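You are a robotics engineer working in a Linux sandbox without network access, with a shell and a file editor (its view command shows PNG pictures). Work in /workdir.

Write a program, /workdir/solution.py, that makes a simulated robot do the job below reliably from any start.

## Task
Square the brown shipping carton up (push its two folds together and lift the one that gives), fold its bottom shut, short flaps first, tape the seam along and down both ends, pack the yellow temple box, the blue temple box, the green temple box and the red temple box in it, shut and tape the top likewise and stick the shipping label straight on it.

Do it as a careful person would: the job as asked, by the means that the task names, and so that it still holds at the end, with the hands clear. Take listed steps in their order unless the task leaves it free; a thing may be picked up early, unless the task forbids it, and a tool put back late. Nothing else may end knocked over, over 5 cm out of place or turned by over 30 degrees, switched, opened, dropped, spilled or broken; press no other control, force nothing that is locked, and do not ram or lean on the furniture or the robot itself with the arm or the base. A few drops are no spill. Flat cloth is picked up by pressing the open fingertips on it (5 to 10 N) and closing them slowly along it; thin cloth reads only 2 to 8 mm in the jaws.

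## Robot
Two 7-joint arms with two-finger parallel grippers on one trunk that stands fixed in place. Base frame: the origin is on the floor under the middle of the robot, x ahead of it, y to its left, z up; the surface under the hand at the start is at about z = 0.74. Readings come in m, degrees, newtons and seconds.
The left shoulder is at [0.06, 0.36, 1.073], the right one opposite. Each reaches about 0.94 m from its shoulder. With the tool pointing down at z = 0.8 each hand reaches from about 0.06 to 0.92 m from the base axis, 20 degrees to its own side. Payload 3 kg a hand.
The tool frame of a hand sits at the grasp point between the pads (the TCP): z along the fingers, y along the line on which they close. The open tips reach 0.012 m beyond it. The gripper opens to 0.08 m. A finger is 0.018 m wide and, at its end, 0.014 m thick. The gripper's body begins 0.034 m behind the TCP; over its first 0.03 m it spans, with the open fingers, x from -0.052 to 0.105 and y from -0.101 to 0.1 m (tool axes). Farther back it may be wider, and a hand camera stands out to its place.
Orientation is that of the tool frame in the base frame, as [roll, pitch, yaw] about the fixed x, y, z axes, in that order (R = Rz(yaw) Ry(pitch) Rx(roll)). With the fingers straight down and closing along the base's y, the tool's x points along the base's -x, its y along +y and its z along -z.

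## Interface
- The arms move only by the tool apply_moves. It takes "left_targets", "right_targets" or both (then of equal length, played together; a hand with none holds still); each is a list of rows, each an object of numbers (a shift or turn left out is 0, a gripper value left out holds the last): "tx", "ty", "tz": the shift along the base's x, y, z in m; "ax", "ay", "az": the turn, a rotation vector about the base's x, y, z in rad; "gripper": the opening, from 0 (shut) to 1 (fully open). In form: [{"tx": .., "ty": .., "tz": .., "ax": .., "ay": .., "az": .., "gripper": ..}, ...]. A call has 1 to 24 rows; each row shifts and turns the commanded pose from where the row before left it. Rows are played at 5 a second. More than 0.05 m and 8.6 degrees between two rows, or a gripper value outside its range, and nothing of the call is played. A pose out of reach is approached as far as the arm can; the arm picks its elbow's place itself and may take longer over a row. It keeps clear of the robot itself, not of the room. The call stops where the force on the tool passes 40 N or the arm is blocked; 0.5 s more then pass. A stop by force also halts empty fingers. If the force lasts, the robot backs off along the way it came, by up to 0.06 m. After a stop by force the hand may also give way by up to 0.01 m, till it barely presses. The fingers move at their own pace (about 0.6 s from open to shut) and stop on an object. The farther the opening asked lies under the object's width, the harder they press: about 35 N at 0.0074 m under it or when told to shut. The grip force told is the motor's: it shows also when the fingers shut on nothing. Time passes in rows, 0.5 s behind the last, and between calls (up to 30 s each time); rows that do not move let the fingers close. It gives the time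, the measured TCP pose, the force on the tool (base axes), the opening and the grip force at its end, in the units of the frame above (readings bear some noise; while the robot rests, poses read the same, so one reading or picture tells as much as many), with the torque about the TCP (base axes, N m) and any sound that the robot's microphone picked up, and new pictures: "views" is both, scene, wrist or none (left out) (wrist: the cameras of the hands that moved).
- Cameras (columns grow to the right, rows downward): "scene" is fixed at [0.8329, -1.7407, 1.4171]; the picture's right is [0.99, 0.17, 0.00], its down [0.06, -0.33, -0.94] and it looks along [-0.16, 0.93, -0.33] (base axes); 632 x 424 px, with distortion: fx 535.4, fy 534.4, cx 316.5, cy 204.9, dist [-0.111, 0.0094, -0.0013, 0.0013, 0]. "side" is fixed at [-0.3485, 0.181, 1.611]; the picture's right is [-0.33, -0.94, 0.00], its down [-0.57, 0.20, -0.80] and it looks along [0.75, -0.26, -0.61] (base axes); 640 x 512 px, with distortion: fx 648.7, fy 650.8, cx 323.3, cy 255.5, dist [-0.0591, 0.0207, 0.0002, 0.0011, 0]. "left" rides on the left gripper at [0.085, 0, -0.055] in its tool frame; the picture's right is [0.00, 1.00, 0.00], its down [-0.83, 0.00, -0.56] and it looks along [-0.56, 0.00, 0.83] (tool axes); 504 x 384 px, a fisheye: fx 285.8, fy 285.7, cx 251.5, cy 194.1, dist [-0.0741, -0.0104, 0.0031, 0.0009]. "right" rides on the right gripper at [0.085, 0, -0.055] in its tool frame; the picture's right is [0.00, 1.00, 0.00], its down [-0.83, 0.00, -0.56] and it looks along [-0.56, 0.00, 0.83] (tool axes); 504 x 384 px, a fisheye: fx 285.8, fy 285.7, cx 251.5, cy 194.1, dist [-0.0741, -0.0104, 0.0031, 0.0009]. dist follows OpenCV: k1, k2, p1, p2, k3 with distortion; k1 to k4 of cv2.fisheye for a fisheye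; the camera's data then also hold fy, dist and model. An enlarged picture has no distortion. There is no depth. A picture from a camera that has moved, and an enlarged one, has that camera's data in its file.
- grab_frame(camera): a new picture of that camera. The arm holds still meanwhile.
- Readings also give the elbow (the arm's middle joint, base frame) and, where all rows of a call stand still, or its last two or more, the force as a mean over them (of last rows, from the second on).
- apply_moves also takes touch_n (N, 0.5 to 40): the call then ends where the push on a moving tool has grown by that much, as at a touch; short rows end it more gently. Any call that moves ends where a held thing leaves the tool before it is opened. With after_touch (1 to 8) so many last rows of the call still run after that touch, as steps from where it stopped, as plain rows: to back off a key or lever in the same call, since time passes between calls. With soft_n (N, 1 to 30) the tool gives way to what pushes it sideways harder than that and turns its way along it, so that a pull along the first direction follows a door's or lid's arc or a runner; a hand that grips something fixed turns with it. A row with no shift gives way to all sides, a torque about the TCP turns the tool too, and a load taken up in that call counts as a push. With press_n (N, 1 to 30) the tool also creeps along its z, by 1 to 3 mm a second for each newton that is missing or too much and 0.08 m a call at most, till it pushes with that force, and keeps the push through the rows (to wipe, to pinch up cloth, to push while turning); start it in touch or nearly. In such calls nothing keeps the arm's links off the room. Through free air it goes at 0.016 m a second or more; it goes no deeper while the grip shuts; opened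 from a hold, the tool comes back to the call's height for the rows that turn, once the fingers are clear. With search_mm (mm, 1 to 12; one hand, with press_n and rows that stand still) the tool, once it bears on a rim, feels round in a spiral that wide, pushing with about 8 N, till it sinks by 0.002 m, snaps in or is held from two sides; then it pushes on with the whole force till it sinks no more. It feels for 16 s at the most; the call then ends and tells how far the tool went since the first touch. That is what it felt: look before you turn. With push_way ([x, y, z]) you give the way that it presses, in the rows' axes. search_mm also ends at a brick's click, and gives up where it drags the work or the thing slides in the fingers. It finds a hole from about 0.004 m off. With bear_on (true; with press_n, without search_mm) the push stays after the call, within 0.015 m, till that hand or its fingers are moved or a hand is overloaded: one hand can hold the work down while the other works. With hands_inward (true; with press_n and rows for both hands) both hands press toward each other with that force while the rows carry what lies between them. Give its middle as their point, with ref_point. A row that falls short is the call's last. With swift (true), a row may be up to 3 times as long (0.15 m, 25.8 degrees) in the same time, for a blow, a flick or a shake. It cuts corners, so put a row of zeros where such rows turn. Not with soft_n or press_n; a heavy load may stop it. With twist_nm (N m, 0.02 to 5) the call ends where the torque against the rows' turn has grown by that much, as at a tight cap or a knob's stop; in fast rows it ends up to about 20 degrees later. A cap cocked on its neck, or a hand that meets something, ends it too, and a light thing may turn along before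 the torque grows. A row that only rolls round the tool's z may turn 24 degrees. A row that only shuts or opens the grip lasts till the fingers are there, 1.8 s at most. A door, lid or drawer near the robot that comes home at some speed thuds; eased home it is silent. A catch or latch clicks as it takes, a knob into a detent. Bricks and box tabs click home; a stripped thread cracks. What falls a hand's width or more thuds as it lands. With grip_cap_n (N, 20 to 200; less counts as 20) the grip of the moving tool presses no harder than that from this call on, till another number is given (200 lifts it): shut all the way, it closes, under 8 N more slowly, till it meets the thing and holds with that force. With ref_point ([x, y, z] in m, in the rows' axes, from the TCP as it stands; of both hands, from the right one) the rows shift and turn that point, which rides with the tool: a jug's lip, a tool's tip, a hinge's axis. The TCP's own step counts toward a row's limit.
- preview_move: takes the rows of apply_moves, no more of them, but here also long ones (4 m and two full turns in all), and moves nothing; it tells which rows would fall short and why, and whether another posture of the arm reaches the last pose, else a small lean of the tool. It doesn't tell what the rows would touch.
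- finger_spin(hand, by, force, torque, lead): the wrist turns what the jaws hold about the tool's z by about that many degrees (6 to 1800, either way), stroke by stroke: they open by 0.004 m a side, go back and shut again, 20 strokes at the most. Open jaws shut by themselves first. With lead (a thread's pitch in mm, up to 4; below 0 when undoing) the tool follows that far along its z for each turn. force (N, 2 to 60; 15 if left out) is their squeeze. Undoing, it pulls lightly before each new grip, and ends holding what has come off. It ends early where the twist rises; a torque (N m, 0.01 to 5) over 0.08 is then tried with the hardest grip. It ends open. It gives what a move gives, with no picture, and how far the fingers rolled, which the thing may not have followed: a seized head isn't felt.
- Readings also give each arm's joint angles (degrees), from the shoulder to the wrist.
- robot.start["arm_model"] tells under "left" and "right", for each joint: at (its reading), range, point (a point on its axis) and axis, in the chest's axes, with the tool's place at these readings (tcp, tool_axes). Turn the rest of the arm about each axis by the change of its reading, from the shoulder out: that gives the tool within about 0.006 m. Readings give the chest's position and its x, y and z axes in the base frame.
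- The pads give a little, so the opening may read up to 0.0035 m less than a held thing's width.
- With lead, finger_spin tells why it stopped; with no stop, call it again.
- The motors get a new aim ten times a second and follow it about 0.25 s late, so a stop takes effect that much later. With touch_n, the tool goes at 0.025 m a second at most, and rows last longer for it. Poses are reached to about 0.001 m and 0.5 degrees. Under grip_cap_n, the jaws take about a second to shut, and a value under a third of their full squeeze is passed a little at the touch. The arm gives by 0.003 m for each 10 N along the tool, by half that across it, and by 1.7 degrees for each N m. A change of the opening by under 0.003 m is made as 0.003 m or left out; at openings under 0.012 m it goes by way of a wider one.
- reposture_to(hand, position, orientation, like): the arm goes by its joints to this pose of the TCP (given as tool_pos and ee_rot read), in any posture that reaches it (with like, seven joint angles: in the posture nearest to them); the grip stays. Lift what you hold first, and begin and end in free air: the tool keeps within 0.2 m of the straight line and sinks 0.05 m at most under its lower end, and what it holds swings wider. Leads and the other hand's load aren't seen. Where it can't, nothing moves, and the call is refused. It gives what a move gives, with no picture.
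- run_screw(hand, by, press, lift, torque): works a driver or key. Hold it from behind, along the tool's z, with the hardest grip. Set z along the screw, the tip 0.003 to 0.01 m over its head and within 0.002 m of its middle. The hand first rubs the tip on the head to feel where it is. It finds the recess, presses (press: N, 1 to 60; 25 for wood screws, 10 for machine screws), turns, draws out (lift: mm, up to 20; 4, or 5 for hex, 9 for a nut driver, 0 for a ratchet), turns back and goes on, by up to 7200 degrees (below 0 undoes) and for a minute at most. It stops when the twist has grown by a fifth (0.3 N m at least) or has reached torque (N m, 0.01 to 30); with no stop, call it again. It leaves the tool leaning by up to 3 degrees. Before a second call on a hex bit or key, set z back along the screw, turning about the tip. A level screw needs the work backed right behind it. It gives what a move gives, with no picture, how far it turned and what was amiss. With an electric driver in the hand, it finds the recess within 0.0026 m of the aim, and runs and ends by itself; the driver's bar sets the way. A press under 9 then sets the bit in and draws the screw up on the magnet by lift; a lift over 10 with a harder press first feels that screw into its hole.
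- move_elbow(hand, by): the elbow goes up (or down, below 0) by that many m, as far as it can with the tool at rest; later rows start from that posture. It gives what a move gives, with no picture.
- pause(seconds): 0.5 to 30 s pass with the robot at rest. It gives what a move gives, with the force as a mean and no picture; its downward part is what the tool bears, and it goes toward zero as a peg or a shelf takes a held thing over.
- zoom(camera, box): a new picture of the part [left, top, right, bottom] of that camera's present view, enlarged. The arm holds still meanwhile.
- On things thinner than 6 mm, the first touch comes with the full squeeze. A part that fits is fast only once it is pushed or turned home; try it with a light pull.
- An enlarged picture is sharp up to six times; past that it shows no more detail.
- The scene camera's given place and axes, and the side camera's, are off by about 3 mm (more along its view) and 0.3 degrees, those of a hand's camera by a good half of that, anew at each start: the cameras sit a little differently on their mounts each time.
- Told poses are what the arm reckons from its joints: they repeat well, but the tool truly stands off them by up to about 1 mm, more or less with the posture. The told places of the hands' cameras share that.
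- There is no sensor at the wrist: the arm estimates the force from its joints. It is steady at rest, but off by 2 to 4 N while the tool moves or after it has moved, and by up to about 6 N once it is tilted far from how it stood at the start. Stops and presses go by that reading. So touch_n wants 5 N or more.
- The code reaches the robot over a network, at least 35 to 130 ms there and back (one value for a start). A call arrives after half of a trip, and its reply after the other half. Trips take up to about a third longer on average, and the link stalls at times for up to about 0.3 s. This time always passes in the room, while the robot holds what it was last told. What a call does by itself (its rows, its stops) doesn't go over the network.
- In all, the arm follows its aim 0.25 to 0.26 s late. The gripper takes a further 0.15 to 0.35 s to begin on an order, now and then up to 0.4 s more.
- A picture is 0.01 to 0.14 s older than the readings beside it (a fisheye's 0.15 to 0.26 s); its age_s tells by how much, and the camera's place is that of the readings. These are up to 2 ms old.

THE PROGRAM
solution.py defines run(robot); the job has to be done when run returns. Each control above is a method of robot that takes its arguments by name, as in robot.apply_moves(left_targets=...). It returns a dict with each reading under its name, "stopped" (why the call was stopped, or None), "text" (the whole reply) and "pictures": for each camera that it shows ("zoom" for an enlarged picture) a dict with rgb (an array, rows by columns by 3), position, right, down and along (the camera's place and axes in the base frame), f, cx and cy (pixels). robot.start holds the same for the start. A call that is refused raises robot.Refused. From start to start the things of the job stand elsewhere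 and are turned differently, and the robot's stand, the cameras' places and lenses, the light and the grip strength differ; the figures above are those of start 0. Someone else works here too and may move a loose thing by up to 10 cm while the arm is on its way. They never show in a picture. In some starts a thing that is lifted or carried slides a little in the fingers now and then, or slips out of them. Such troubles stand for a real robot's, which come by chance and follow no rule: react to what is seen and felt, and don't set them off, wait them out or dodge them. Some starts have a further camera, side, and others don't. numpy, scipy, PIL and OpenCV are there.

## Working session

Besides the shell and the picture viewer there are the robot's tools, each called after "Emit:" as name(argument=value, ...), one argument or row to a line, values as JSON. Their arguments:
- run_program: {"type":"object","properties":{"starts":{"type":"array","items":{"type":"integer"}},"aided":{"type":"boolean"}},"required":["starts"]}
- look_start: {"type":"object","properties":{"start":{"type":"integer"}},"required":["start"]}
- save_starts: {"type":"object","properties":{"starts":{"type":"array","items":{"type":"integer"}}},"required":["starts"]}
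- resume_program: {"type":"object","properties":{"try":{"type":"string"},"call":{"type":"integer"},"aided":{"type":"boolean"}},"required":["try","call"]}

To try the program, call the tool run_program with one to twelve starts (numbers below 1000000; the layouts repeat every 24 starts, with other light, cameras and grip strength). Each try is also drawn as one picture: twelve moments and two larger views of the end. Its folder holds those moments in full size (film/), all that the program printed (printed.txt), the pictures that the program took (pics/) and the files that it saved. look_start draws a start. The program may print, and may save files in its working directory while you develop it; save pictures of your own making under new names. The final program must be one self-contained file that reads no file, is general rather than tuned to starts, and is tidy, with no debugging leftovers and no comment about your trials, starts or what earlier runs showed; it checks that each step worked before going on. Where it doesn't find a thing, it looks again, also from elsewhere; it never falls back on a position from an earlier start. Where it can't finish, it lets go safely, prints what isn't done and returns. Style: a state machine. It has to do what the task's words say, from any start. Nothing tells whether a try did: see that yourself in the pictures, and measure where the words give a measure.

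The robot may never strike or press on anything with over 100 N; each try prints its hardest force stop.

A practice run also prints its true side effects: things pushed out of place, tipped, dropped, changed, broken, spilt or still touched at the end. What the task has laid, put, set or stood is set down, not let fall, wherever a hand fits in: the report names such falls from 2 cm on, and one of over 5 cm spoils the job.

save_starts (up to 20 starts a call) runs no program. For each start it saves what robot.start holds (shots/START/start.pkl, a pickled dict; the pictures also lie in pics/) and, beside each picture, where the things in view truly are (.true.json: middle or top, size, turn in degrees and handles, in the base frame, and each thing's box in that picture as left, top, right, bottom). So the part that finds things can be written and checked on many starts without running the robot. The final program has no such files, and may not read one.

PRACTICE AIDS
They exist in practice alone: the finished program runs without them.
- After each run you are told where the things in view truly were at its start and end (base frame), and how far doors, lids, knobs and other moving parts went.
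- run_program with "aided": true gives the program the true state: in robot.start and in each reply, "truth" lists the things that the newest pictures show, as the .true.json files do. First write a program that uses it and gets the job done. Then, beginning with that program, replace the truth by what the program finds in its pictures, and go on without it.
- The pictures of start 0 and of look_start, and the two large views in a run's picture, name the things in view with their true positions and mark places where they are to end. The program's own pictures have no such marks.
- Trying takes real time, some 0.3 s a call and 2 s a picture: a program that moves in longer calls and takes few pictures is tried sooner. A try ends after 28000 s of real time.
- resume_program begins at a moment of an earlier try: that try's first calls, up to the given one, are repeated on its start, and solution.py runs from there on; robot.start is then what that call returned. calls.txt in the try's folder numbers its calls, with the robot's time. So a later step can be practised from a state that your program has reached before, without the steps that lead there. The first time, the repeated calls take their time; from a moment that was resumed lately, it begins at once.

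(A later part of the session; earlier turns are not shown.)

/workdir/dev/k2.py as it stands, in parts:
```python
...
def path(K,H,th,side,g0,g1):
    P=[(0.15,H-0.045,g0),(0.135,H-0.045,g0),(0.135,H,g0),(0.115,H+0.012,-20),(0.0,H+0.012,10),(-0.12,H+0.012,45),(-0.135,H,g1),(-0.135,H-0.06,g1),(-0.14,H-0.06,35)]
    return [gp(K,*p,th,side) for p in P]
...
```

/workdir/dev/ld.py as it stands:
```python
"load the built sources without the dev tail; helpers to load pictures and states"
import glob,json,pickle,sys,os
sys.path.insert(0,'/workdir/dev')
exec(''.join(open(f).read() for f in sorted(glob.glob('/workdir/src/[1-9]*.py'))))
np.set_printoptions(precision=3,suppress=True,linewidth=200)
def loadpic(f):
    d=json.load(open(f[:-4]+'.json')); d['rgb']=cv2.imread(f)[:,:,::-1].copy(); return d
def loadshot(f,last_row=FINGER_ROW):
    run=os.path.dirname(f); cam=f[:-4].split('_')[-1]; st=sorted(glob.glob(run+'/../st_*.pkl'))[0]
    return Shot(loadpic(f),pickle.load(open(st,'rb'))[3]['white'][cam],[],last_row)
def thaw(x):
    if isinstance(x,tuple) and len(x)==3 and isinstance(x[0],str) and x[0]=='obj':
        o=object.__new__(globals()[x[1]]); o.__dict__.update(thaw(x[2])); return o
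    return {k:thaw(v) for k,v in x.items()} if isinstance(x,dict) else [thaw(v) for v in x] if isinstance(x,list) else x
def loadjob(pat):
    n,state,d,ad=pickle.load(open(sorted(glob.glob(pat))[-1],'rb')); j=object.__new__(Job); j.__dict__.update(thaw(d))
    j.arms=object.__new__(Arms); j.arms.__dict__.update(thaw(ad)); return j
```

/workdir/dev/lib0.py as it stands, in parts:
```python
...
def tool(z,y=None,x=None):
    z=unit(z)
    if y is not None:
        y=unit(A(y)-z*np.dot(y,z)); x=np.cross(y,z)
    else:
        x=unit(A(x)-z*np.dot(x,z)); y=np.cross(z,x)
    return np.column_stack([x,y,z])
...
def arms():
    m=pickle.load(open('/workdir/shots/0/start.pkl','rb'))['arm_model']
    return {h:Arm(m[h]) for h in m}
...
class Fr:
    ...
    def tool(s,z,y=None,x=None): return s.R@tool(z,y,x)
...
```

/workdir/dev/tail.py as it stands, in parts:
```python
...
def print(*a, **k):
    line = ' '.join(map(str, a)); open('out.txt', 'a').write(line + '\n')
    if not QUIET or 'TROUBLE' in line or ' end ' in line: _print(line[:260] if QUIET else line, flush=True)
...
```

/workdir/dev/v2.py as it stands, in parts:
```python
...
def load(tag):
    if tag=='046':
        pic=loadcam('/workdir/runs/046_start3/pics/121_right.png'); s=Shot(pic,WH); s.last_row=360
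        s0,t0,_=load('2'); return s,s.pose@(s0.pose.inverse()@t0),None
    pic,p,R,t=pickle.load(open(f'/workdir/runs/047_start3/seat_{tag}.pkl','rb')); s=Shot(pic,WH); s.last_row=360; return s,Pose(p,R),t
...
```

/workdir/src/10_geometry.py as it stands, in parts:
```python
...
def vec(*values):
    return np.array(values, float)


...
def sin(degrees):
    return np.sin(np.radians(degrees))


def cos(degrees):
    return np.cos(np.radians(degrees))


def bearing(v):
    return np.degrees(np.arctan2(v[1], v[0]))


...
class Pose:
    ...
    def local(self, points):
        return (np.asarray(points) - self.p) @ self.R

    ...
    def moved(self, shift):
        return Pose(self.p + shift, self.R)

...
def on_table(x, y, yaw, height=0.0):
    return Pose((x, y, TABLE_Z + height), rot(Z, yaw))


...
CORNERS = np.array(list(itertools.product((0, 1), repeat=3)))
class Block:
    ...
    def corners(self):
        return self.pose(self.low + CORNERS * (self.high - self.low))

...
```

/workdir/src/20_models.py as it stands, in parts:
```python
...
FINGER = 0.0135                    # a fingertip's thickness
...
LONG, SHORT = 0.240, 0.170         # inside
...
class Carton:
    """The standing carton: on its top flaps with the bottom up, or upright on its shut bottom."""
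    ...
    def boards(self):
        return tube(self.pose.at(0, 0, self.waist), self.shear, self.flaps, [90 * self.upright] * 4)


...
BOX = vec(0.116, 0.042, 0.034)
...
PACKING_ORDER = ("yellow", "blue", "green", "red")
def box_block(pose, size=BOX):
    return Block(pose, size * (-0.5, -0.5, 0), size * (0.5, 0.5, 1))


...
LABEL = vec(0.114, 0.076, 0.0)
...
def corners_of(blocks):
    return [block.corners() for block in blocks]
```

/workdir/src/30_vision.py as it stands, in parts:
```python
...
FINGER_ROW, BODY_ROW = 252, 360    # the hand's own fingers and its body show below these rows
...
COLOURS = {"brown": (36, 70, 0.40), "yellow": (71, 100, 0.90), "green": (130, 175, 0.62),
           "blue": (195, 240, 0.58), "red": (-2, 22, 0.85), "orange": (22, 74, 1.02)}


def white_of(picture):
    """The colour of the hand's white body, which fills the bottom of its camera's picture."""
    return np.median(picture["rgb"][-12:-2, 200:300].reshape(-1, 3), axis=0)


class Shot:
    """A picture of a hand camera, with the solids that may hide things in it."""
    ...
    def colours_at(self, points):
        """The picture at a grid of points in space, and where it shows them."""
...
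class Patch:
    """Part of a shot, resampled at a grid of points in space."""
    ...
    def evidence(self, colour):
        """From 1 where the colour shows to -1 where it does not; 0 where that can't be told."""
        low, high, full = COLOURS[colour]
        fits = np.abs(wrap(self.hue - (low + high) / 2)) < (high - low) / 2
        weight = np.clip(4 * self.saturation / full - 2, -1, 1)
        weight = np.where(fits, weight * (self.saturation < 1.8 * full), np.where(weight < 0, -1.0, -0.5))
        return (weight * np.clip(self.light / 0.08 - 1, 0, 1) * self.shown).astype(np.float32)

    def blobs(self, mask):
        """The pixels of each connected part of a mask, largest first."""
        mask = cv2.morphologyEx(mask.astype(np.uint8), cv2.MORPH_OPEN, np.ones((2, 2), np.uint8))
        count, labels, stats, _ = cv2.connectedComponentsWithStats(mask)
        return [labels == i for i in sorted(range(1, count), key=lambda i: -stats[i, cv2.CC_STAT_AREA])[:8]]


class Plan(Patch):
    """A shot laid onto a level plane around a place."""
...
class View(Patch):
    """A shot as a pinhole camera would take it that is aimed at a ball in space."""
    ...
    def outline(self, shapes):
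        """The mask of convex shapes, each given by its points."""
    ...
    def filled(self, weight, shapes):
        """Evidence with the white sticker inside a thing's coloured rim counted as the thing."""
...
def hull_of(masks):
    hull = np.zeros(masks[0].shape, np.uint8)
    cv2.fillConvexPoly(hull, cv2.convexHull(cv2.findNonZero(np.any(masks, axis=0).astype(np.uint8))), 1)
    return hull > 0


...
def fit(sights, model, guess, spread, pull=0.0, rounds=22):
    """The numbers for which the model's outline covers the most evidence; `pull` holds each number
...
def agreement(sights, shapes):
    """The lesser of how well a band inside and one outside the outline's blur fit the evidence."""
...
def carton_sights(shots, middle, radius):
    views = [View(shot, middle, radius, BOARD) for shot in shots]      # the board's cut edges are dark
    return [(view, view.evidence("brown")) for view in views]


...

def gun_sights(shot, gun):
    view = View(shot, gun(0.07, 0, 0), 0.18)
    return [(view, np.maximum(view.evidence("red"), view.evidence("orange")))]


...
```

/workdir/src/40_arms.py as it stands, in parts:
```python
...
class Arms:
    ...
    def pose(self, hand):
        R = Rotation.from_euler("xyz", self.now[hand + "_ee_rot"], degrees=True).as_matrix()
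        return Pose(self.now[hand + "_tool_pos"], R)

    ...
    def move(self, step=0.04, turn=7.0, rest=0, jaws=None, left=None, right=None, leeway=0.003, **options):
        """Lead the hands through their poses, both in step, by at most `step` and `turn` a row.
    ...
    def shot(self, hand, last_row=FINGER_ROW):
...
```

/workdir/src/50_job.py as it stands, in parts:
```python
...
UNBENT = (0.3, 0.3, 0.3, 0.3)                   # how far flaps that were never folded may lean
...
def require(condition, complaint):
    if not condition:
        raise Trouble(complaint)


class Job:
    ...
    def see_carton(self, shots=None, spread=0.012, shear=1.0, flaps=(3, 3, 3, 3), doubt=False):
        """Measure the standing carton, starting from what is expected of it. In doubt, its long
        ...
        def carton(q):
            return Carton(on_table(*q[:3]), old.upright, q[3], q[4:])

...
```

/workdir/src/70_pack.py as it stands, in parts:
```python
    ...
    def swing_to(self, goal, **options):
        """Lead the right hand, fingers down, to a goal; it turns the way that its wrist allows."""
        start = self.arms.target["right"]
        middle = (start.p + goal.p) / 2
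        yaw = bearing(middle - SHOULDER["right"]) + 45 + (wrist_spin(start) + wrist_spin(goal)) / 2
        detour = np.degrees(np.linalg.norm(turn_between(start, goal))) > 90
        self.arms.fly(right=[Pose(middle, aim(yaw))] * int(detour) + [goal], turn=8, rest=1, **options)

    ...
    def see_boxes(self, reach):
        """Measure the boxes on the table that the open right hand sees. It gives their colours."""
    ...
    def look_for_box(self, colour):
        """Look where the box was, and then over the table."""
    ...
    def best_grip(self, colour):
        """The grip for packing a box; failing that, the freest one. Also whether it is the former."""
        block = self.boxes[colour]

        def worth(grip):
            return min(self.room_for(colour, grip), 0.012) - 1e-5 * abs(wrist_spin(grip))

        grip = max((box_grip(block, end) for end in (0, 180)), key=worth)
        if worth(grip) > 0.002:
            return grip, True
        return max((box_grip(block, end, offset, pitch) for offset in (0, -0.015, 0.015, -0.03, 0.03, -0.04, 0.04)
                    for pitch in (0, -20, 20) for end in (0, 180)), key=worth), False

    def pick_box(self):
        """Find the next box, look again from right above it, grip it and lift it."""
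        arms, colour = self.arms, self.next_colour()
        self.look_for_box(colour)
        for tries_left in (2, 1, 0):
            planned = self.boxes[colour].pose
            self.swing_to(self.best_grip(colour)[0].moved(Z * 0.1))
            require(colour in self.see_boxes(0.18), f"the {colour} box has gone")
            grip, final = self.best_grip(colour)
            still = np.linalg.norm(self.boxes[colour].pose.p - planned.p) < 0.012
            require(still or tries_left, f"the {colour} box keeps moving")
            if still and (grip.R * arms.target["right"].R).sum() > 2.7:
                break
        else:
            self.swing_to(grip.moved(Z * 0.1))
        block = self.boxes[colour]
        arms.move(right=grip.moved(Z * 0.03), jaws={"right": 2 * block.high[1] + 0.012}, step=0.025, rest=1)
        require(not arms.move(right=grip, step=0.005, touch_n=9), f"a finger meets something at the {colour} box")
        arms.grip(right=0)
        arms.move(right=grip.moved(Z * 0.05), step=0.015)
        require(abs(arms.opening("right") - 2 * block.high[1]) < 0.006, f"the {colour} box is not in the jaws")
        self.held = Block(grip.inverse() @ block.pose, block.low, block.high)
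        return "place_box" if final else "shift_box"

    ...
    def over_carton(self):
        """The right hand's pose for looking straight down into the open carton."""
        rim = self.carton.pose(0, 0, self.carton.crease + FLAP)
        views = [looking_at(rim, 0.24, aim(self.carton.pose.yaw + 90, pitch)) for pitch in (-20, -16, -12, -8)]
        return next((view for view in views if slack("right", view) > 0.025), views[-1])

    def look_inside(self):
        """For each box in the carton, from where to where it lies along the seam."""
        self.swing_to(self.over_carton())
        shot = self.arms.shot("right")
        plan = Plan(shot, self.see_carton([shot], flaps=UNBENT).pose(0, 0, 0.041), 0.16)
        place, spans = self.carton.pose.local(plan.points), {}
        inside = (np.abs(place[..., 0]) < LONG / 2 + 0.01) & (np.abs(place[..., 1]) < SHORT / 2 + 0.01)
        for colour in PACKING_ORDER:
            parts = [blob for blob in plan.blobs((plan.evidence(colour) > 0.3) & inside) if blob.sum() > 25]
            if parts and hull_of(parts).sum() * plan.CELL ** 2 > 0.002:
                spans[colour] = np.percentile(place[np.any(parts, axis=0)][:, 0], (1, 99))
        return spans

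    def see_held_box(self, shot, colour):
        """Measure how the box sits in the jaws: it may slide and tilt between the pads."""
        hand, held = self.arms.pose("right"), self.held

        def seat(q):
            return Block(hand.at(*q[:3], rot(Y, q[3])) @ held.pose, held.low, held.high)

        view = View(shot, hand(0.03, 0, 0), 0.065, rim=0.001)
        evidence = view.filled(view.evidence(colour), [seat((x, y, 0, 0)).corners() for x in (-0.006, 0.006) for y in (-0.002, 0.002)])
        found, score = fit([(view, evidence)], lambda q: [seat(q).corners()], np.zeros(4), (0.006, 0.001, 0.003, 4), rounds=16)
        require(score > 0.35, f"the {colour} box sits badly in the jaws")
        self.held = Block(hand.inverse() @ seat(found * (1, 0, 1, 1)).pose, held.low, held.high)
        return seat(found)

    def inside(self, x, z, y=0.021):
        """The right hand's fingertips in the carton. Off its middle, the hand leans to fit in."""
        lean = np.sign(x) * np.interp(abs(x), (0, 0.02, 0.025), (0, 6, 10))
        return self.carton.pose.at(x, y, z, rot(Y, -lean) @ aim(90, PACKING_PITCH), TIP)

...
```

View /tmp/m.png

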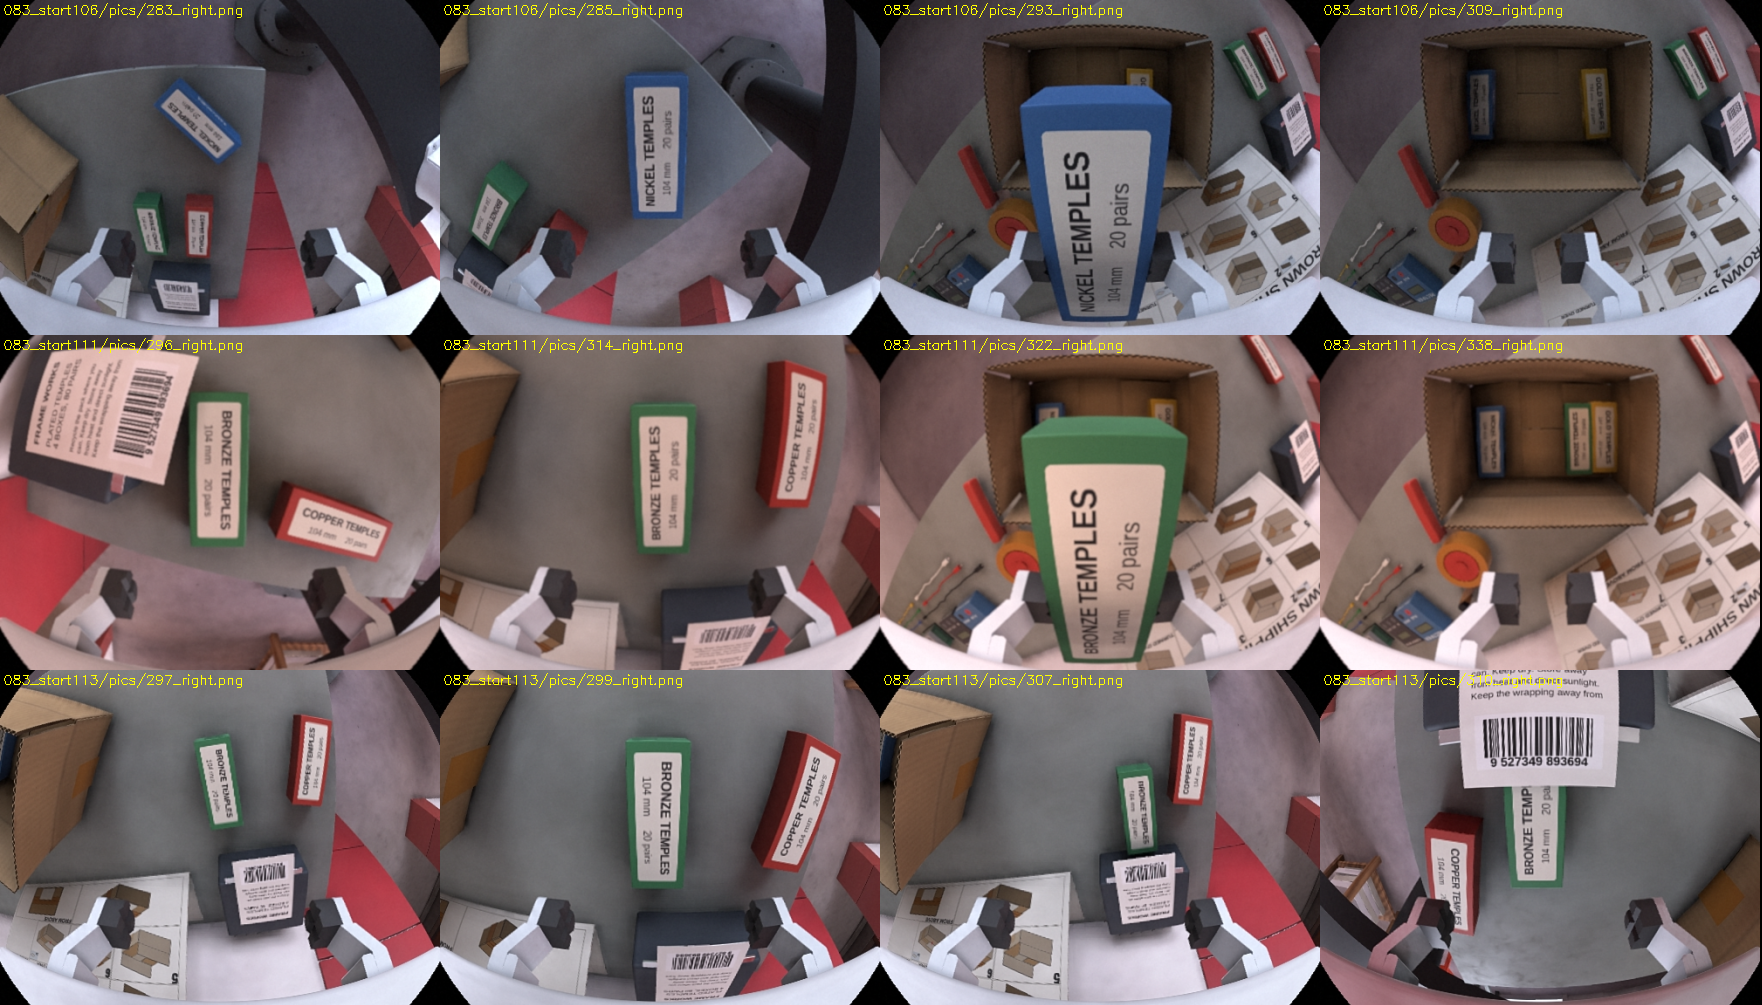

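```bash
cd /workdir; cat > dev/ins.py <<'EOF'
from ld import *
def white(run): return white_of(loadpic(run+'/pics/000_right.png'))
def getshot(run,n,last=FINGER_ROW): return Shot(loadpic(f'{run}/pics/{n:03d}_right.png'),white(run),[],last)
def carton_from(shot):
    # the view looks at the rim's middle from 0.24 m
    R=shot.pose.R; return None
if __name__=='__main__':
    for run,n,pts in (('runs/083_start106',309,dict(blue=[(203,85),(216,92),(185,100)],yellow=[(330,85),(315,100)],white=[(195,130),(340,125)],brown=[(265,120),(265,60),(150,120),(375,120),(265,190)])),
                      ('runs/083_start111',338,dict(green=[(297,86),(284,110),(296,160)],blue=[(195,87)],yellow=[(320,83)],white=[(195,140),(305,120)],brown=[(245,120),(265,60),(150,120),(375,120),(265,190)]))):
        s=getshot(run,n); rgb=cv2.GaussianBlur(s.picture['rgb'].astype(np.float32),(0,0),0.7); print(run,s.white)
        for k,v in pts.items():
            for u,w in v:
                c=rgb[w,u]; l=np.log((c+4)/(s.white+4)); a,b=l[0]-l[1],l[1]-l[2]
                print(' ',k,(u,w),c.round(),f'warm{a:.2f} yel{b:.2f} hue{np.degrees(np.arctan2(b,a)):.0f} sat{np.hypot(a,b):.2f} light{(c/s.white).max():.2f}')
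        im=cv2.imread(f'{run}/pics/{n:03d}_right.png')[30:230,110:410]; cv2.imwrite(f'/tmp/i{n}.png',cv2.resize(np.clip(im*(255/np.percentile(im,99.5)),0,255).astype(np.uint8),None,fx=2.5,fy=2.5))
    cv2.imwrite('/tmp/m.png',np.hstack([cv2.imread('/tmp/i309.png'),cv2.imread('/tmp/i338.png')]))
EOF
PYTHONPATH=dev python3 dev/ins.py; ls runs | wc -l; ls -d runs/* | awk -F/ '{print $2}' | awk -F_ '$1>=66' | tr '\n' ' '
```

```text
131
066_start7 067_start7 068_start11 069_start10 069_start2 069_start5 069_start9 070_start5 071_start5 072_start5 073_start5 074_start5 075_start0 075_start1 075_start10 075_start2 075_start6 075_start9 076_start0 076_start2 076_start3 076_start4 076_start5 076_start7 077_start0 077_start2 078_start0 078_start2 078_start4 078_start5 079_start20 079_start3 079_start4 079_start5 079_start7 079_start8 080_start35 080_start36 080_start37 080_start44 080_start46 080_start47 081_start25 081_start33 081_start60 081_start68 081_start70 081_start71 082_start33 083_start106 083_start110 083_start111 083_start112 083_start113 083_start114 Traceback (most recent call last):
  File "/workdir/dev/ins.py", line 1, in <module>
    from ld import *
  File "/workdir/dev/ld.py", line 4, in <module>
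    exec(''.join(open(f).read() for f in sorted(glob.glob('/workdir/src/[1-9]*.py'))))
    ~~~~^^^^^^^^^^^^^^^^^^^^^^^^^^^^^^^^^^^^^^^^^^^^^^^^^^^^^^^^^^^^^^^^^^^^^^^^^^^^^^
  File "<string>", line 12, in <module>
ModuleNotFoundError: No module named 'cv2'
```

View /tmp/m.png

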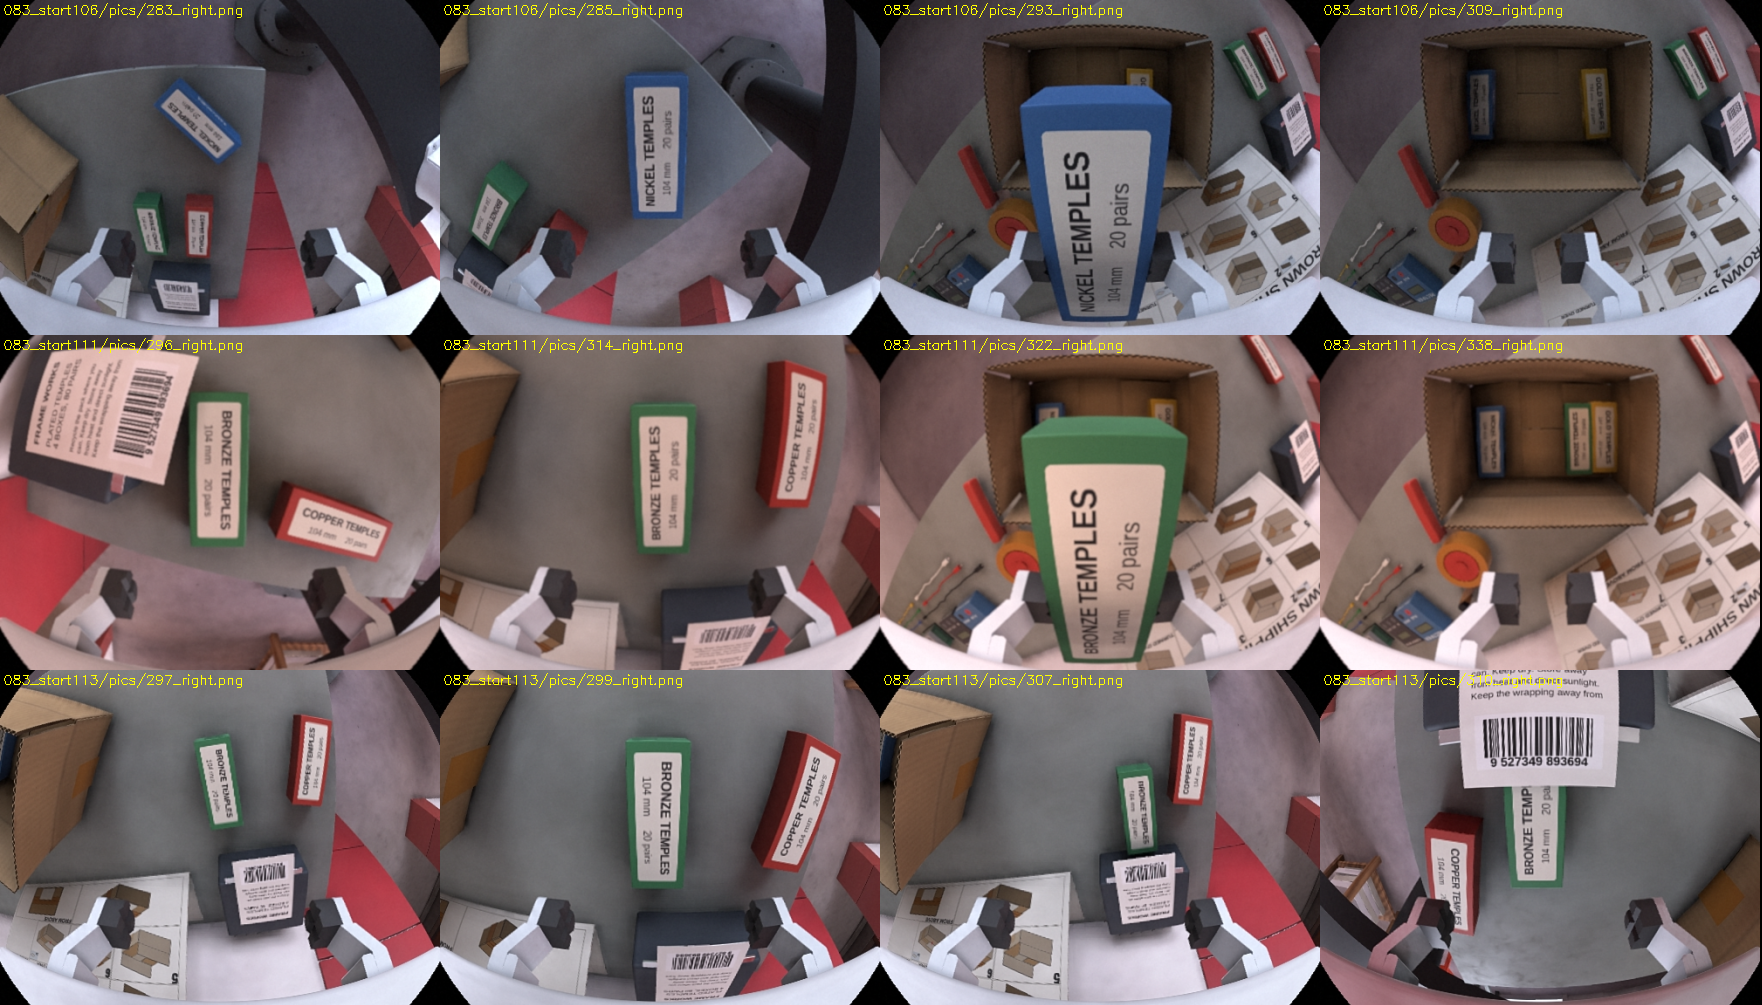

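```bash
cd /workdir; python3 dev/ins.py
```

```text
runs/083_start106 [209. 217. 244.]
  blue (203, 85) [29. 20. 16.] warm0.33 yel0.30 hue42 sat0.45 light0.14
  blue (216, 92) [48. 38. 27.] warm0.25 yel0.41 hue58 sat0.48 light0.23
  blue (185, 100) [58. 53. 52.] warm0.12 yel0.15 hue51 sat0.19 light0.28
  yellow (330, 85) [16. 10.  2.] warm0.39 yel0.98 hue68 sat1.05 light0.07
  yellow (315, 100) [88. 81. 75.] warm0.12 yel0.18 hue57 sat0.22 light0.42
  white (195, 130) [22. 30. 47.] warm-0.25 yel-0.28 hue-133 sat0.37 light0.19
  white (340, 125) [30. 22. 15.] warm0.33 yel0.43 hue52 sat0.54 light0.15
  brown (265, 120) [60. 46. 33.] warm0.29 yel0.41 hue55 sat0.50 light0.29
  brown (265, 60) [40. 30. 20.] warm0.28 yel0.46 hue59 sat0.54 light0.19
  brown (150, 120) [56. 40. 32.] warm0.35 yel0.32 hue42 sat0.47 light0.27
  brown (375, 120) [80. 66. 55.] warm0.21 yel0.30 hue54 sat0.37 light0.38
  brown (265, 190) [71. 59. 49.] warm0.22 yel0.29 hue53 sat0.36 light0.34
runs/083_start111 [170. 143. 142.]
  green (297, 86) [159. 127. 104.] warm0.06 yel0.19 hue74 sat0.20 light0.94
  green (284, 110) [58. 66. 42.] warm-0.30 yel0.41 hue126 sat0.50 light0.46
  green (296, 160) [36. 33. 19.] warm-0.08 yel0.47 hue100 sat0.47 light0.23
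  blue (195, 87) [83. 73. 75.] warm-0.05 yel-0.02 hue-155 sat0.05 light0.53
  yellow (320, 83) [144. 107.  78.] warm0.12 yel0.29 hue68 sat0.32 light0.85
  white (195, 140) [114.  92.  82.] warm0.04 yel0.11 hue70 sat0.11 light0.67
  white (305, 120) [148. 117.  96.] warm0.06 yel0.19 hue73 sat0.20 light0.87
  brown (245, 120) [102.  68.  44.] warm0.22 yel0.40 hue61 sat0.46 light0.60
  brown (265, 60) [69. 45. 28.] warm0.23 yel0.40 hue60 sat0.46 light0.40
  brown (150, 120) [87. 58. 41.] warm0.23 yel0.30 hue53 sat0.38 light0.51
  brown (375, 120) [97. 66. 45.] warm0.20 yel0.34 hue59 sat0.40 light0.57
  brown (265, 190) [116.  87.  68.] warm0.10 yel0.24 hue67 sat0.26 light0.68
```

```bash
cd /workdir; cat > dev/ins.py <<'EOF'
from ld import *
def white(run): return white_of(loadpic(run+'/pics/000_right.png'))
def getshot(run,n,last=FINGER_ROW): return Shot(loadpic(f'{run}/pics/{n:03d}_right.png'),white(run),[],last)
def gather():
    out=[]
    for run in sorted(glob.glob('runs/0[6-9]*')):
        if int(run[5:8])<69 or not os.path.exists(run+'/pics/000_right.png'): continue
        for f in sorted(glob.glob(run+'/pics/*_right.json')):
            if 'true' in f: continue
            d=json.load(open(f))
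            if 'along' not in d: continue
            if not (1.15<d['position'][2]<1.175 and d['along'][2]<-0.95 and 0.6<d['position'][0]<0.8): continue
            n=int(os.path.basename(f)[:3]); s=getshot(run,n)
            R=s.pose.R; tool=R@np.array([[0,1,0],[-.83,0,-.56],[-.56,0,.83]]); 
            rim=s.pose.p+tool@(0.24*vec(-sin(20),0,cos(20)))
            if abs(rim[2]-0.9288)>0.006: continue
            c=Carton(on_table(*rim[:2],bearing(-tool[:,0])-90),True)
            p=Patch(s,s.pose(np.array([[[0.0,0.03,0.1],[0.025,0.03,0.1],[-0.025,0.03,0.1],[0,0.015,0.1]]])))
            rgb=s.picture['rgb'][285:320,235:270].reshape(-1,3).mean(0)
            out.append((run,n,c.pose.p,c.pose.yaw))
    return out
if __name__=='__main__':
    o=gather(); print(len(o)); keep=[]
    for run,n,p,yaw in o:
        s=getshot(run,n); c=Carton(on_table(*p[:2],yaw),True)
        sights=carton_sights([s],c.pose(0,0,0.07),0.26)
        sc=agreement(sights,corners_of(c.boards()))
        # held box: bright sticker and colour between the fingers
        v=Patch(s,s.pose(np.dstack(np.meshgrid(np.linspace(-0.035,0.035,40),np.linspace(0.0,0.018,8))+(np.full((8,40),0.1),))))
        held=max((v.evidence(k)>0.3).mean() for k in PACKING_ORDER)>0.08
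        if not held: keep.append((run,n,p,yaw))
    print(len(keep)); pickle.dump(keep,open('/tmp/inside.pkl','wb'))
    print(collections.Counter(k[0][5:] for k in keep))
EOF
python3 dev/ins.py
```

```text
69
39
Counter({'075_start1': 7, '081_start25': 7, '075_start9': 5, '080_start37': 5, '075_start0': 4, '079_start4': 3, '081_start71': 3, '078_start0': 2, '080_start47': 2, '069_start9': 1})
```

```bash
cd /workdir; sed -i "s/1.15<d\['position'\]\[2\]<1.175 and d\['along'\]\[2\]<-0.95 and 0.6<d\['position'\]\[0\]<0.8/1.15<d['position'][2]<1.18 and d['along'][2]<-0.88/; s/>0.006: continue/>0.008: continue/" dev/ins.py; sed -i "s/        if not held: keep/        if not held and sc>-0.2: keep/" dev/ins.py; python3 dev/ins.py
```

```text
355
224
Counter({'083_start111': 13, '083_start106': 11, '083_start113': 11, '078_start0': 10, '083_start110': 9, '075_start9': 8, '080_start44': 8, '080_start47': 8, '081_start71': 8, '069_start2': 7, '075_start1': 7, '079_start4': 7, '079_start7': 7, '081_start25': 7, '081_start68': 7, '075_start0': 6, '075_start10': 6, '078_start2': 6, '079_start3': 6, '080_start35': 6, '083_start112': 6, '069_start10': 5, '069_start5': 5, '069_start9': 5, '078_start5': 5, '079_start5': 5, '079_start8': 5, '080_start36': 5, '080_start37': 5, '080_start46': 5, '081_start60': 5, '081_start70': 5, '083_start114': 5})
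```

```bash
cd /workdir; cat > dev/ins2.py <<'EOF'
from ins import *
keep=pickle.load(open('/tmp/inside.pkl','rb'))
last={}
for k in keep: last[k[0]]=k
tiles=[]; S=[]
for run,n,p,yaw in last.values():
    s=getshot(run,n); c=Carton(on_table(*p[:2],yaw),True)
    x,y=np.meshgrid(np.arange(-0.135,0.135,0.001),np.arange(-0.1,0.1,0.001))
    pts=c.pose(np.dstack([x,y,0*x+0.041])); rgb,_=s.colours_at(pts); P=Patch(s,pts)
    ins=(abs(x)<0.115)&(abs(y)<0.08)
    im=np.clip(rgb/s.white*255/np.percentile(P.light[ins],99),0,255).astype(np.uint8)[...,::-1].copy()
    cv2.putText(im,f'{run[5:]} {np.median(P.light[ins]):.2f}',(2,12),0,0.4,(0,255,255),1)
    H=np.histogram2d(P.yellowish[ins],P.warm[ins],bins=(200,270),range=((-0.7,1.3),(-1.0,1.7)))[0]
    h=np.clip(np.log1p(H)*70,0,255).astype(np.uint8)[::-1]; h=cv2.cvtColor(h,cv2.COLOR_GRAY2BGR); h[130,:,1]=120; h[:,100,1]=120
    tiles.append(np.vstack([im,h]))
tiles=tiles[-24:]
cv2.imwrite('/tmp/m.png',np.vstack([np.hstack(tiles[i:i+8]) for i in range(0,24,8)]))
EOF
python3 dev/ins2.py
```

```text
(no output)
```

View /tmp/m.png

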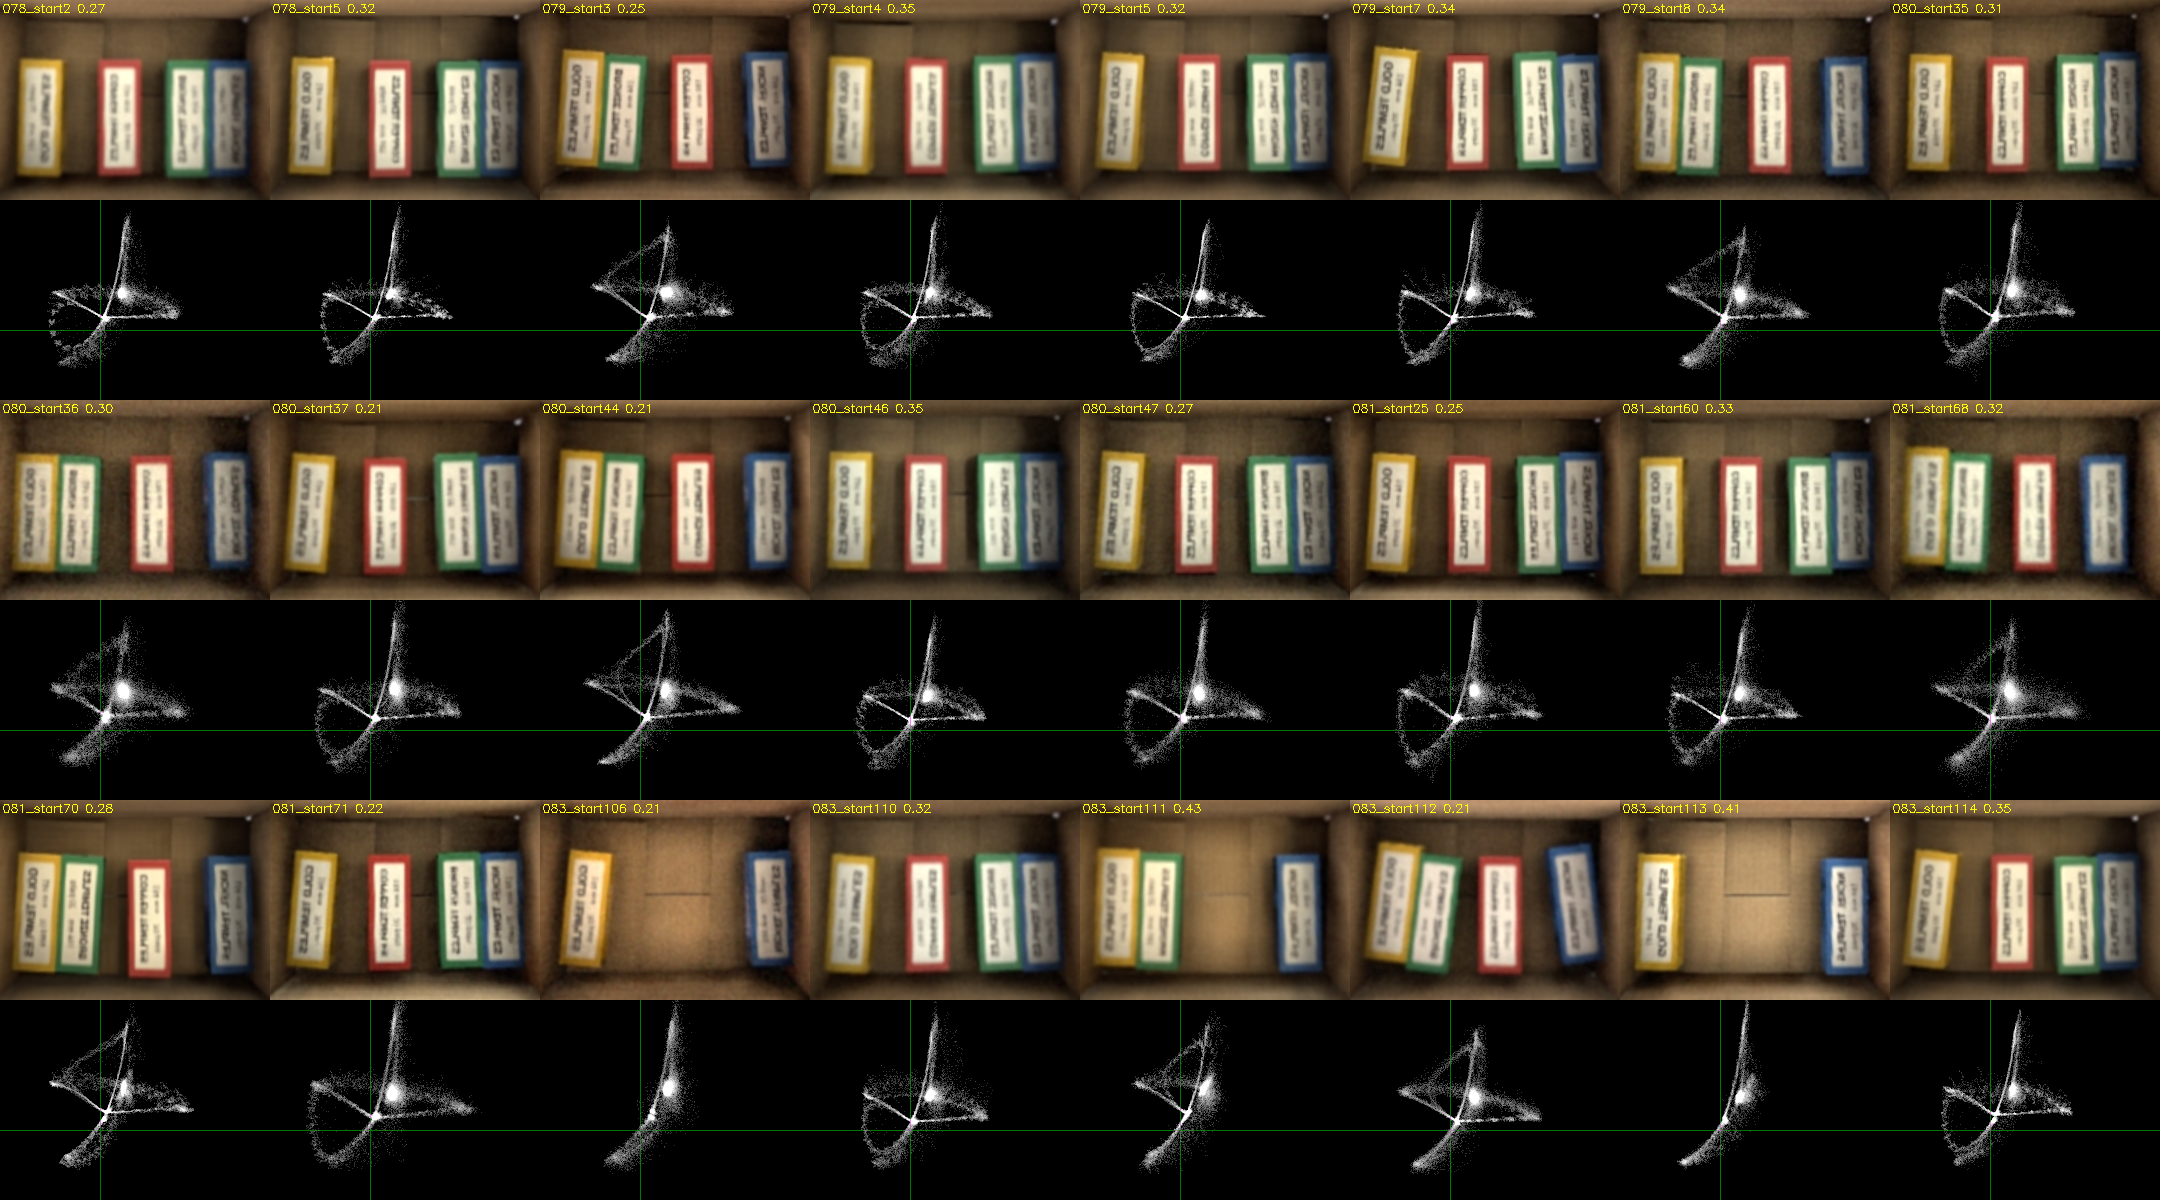

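```bash
cd /workdir; python3 - <<'EOF'
import re
p='src/30_vision.py'; s=open(p).read()
s=s.replace('''           "blue": (195, 240, 0.58), "red": (-2, 22, 0.85), "orange": (22, 74, 1.02)}
''','''           "blue": (195, 240, 0.58), "red": (-2, 22, 0.85), "orange": (22, 74, 1.02)}
# In the carton the walls tint the light, so there a colour is told by its chroma against the board's.
TINTS = {"board": (0, 0), "sticker": (-0.17, -0.25),
         "yellow": (0.06, 0.62), "blue": (-0.52, -0.62), "green": (-0.62, 0), "red": (0.56, -0.23)}
''')
s=s.replace('''def gun_sights(shot, gun):''','''def packed_spans(shot, carton):
    """For each box in the carton, from where to where it lies along the seam."""
    plan, spans = Plan(shot, carton.pose(0, 0, 0.041), 0.16), {}
    place, chroma = carton.pose.local(plan.points), np.dstack([plan.warm, plan.yellowish])
    inside = (np.abs(place[..., 0]) < LONG / 2 + 0.01) & (np.abs(place[..., 1]) < SHORT / 2 + 0.01)
    chroma -= np.median(chroma[inside], axis=0)
    nearest = np.argmin([np.linalg.norm(chroma - tint, axis=-1) for tint in TINTS.values()], axis=0)
    for colour in PACKING_ORDER:
        parts = [blob for blob in plan.blobs((nearest == list(TINTS).index(colour)) & inside) if blob.sum() > 40]
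        if parts and hull_of(parts).sum() * plan.CELL ** 2 > 0.0012:
            spans[colour] = np.percentile(place[np.any(parts, axis=0)][:, 0], (1, 99))
    return spans


def gun_sights(shot, gun):''')
open(p,'w').write(s)
EOF
cat > dev/ins3.py <<'EOF'
from ins import *
def old(shot,c):
    plan = Plan(shot, c.pose(0, 0, 0.041), 0.16); place, spans = c.pose.local(plan.points), {}
    inside = (np.abs(place[..., 0]) < LONG / 2 + 0.01) & (np.abs(place[..., 1]) < SHORT / 2 + 0.01)
    for colour in PACKING_ORDER:
        parts = [blob for blob in plan.blobs((plan.evidence(colour) > 0.3) & inside) if blob.sum() > 25]
        if parts and hull_of(parts).sum() * plan.CELL ** 2 > 0.002: spans[colour] = np.percentile(place[np.any(parts, axis=0)][:, 0], (1, 99))
    return spans
keep=pickle.load(open('/tmp/inside.pkl','rb')); W=collections.defaultdict(list); W0=collections.defaultdict(list); seq=collections.defaultdict(str); A=collections.defaultdict(list)
for run,n,p,yaw in keep:
    s=getshot(run,n); c=Carton(on_table(*p[:2],yaw),True); a,b=old(s,c),packed_spans(s,c)
    seq[run]+=str(len(b))+('' if a.keys()==b.keys() else '*')
    for k,v in b.items(): W[k].append(v[1]-v[0])
    for k,v in a.items(): W0[k].append(v[1]-v[0])
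    plan=Plan(s,c.pose(0,0,0.041),0.16); place,ch=c.pose.local(plan.points),np.dstack([plan.warm,plan.yellowish])
    inside=(np.abs(place[...,0])<LONG/2+0.01)&(np.abs(place[...,1])<SHORT/2+0.01); ch-=np.median(ch[inside],axis=0)
    near=np.argmin([np.linalg.norm(ch-t,axis=-1) for t in TINTS.values()],axis=0)
    for k in PACKING_ORDER:
        bl=plan.blobs((near==list(TINTS).index(k))&inside); A[k,k in b].append(bl[0].sum() if bl else 0)
print(' '.join(f'{r[5:8]}/{r[14:]}:{v}' for r,v in seq.items()))
for k in W: print(k,np.percentile(W[k],(0,10,50,90,100))*1000,np.percentile(W0[k],(0,10,50,90,100))*1000,'largest blob present',np.percentile(A[k,True],(0,10,50)),'absent',np.max(A[k,False]))
EOF
python3 dev/ins3.py
```

```text
069/10:01234 069/2:0123333 069/5:01234 069/9:01234 075/0:012334 075/1:0122234 075/10:012334 075/9:0122333*4* 078/0:0123*333334 078/2:011234 078/5:0123*4 079/3:012234* 079/4:0001234 079/5:01234 079/7:0112234 079/8:01234 080/35:012334 080/36:012*34 080/37:01234 080/44:00011234 080/46:01234 080/47:00012334 081/25:0112234 081/60:01234 081/68:0112234 081/70:01234 081/71:01123334 083/106:0112*2*2*2*2*2*2*2* 083/110:011222334 083/111:01223*3*3*3*3*3*3*3*3* 083/112:001234 083/113:01222222222 083/114:01234
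yellow [45.002 47.018 49.95  55.354 61.099] [42.817 44.999 48.584 53.481 57.567] largest blob present [445.  507.6 600. ] absent 0
blue [38.914 40.714 45.472 48.144 53.781] [29.329 36.134 39.131 45.056 47.83 ] largest blob present [145.  309.4 455. ] absent 0
green [43.425 43.888 45.208 47.146 55.126] [35.666 39.577 43.121 44.664 50.898] largest blob present [337.  368.8 484. ] absent 0
red [43.295 43.747 44.64  45.808 46.432] [41.579 41.836 42.376 43.237 44.743] largest blob present [455.  462.8 497. ] absent 21
```

```bash
cd /workdir; python3 - <<'EOF'
p='src/30_vision.py'; s=open(p).read()
s=s.replace('''np.percentile(place[np.any(parts, axis=0)][:, 0], (1, 99))''','''np.percentile(place[np.any(parts, axis=0)][:, 0], (3, 97))''')
open(p,'w').write(s)
p='src/70_pack.py'; s=open(p).read()
a=s.index('    def look_inside(self):'); b=s.index('    def see_held_box')
s=s[:a]+'''    def look_inside(self):
        self.swing_to(self.over_carton())
        shot = self.arms.shot("right")
        return packed_spans(shot, self.see_carton([shot], flaps=UNBENT))

'''+s[b:]
a=s.index('        for tries_left in (2, 1, 0):\n            planned'); b=s.index('        block = self.boxes[colour]\n        arms.move(right=grip.moved(Z * 0.03)')
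s=s[:a]+'''        for tries_left in (2, 1, 0):
            planned = self.boxes[colour].pose
            self.swing_to(self.best_grip(colour)[0].moved(Z * 0.1))
            hidden = colour not in self.see_boxes(0.18)
            if hidden:
                self.look_for_box(colour)
            grip, final = self.best_grip(colour)
            still = np.linalg.norm(self.boxes[colour].pose.p - planned.p) < 0.012
            aligned = not hidden and (grip.R * arms.target["right"].R).sum() > 2.7
            require(still or tries_left, f"the {colour} box keeps moving")
            if still and (aligned or hidden):
                break
        if not aligned:
            self.swing_to(grip.moved(Z * 0.1))
'''+s[b:]
open(p,'w').write(s)
EOF
cat >> dev/ins3.py <<'EOF'
def dec(spans):
    edges = [-LONG / 2, *np.ravel(sorted(spans.values(), key=min)), LONG / 2]
    low, high = max(zip(edges[::2], edges[1::2]), key=lambda gap: min(gap[1], 0.07) - max(gap[0], -0.07))
    middle = (low + high) / 2
    offset = np.clip(max(-low, high) - 0.045, 0.018, 0.025) if len(spans) < 3 else min(abs(middle), 0.025)
    slot = offset if middle > 0 else -offset
    return round(1000*(min(slot - low, high - slot) - (BOX[1] / 2 + FINGER + 0.004)))
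o=[]
for run,n,p,yaw in keep:
    s=getshot(run,n); c=Carton(on_table(*p[:2],yaw),True); a,b=old(s,c),packed_spans(s,c)
    if a.keys()==b.keys() and len(a)==3: o.append((dec(a),dec(b)))
print(sorted(o))
EOF
python3 dev/ins3.py | tail -5
cat > /tmp/t.py <<'EOF'
import sys; sys.path.insert(0,'/workdir/dev')
from ins import *
run='runs/083_start113'
label=on_table(0.634,0.139,45,0.075)
for n in (307,310,317,320,326,329):
    s=getshot(run,n,BODY_ROW); s.hiding.append(label((CORNERS-0.5)*(LABEL+0.008)))
    near=on_table(0.566,0.075,45); view=View(s,near(0,0,0.02),0.12); blk=box_block(near)
    sights=[(view,view.filled(view.evidence('green'),[box_block(near,BOX+0.02).corners()]))]
    found,score=fit(sights,lambda q:[box_block(on_table(*q)).corners()],(*near.p[:2],45),(0.012,0.012,12),pull=30,rounds=12)
    print(n,found,score,view.shown[view.outline([blk.corners()])>0].mean())
EOF
python3 /tmp/t.py
```

```text
yellow [43.684 45.191 48.257 52.148 57.611] [42.817 44.999 48.584 53.481 57.567] largest blob present [445.  507.6 600. ] absent 0
blue [37.292 39.357 43.919 46.76  50.72 ] [29.329 36.134 39.131 45.056 47.83 ] largest blob present [145.  309.4 455. ] absent 0
green [40.657 41.526 43.728 45.044 51.347] [35.666 39.577 43.121 44.664 50.898] largest blob present [337.  368.8 484. ] absent 0
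red [42.639 42.933 43.824 44.836 45.401] [41.579 41.836 42.376 43.237 44.743] largest blob present [455.  462.8 497. ] absent 21
[(6, 6), (8, 7), (8, 8), (9, 10), (10, 10), (10, 10), (10, 11), (10, 11), (10, 11), (10, 11), (11, 10), (11, 10), (11, 11), (11, 11), (11, 11), (11, 11), (11, 11), (11, 12), (11, 12), (11, 12), (11, 12), (11, 12), (11, 12), (12, 11), (12, 11), (12, 11), (12, 12), (12, 12), (12, 12), (12, 12), (12, 12), (12, 12), (12, 12), (12, 12), (12, 13), (13, 12), (13, 13), (13, 13), (14, 13), (14, 13), (14, 13), (14, 13), (15, 13), (16, 14)]
307 [ 0.565  0.073 44.988] 0.9912928 0.9916290037335429
310 [ 0.567  0.076 44.613] 0.9852763 0.5487156015790376
317 [ 0.565  0.074 44.854] 0.99899805 0.9419157335051962
320 [ 0.568  0.077 44.727] 0.9888078 0.5529511918274688
326 [ 0.565  0.072 45.164] 0.99794066 0.9402780576264356
329 [ 0.568  0.078 44.83 ] 0.9906289 0.5633667289296428
```

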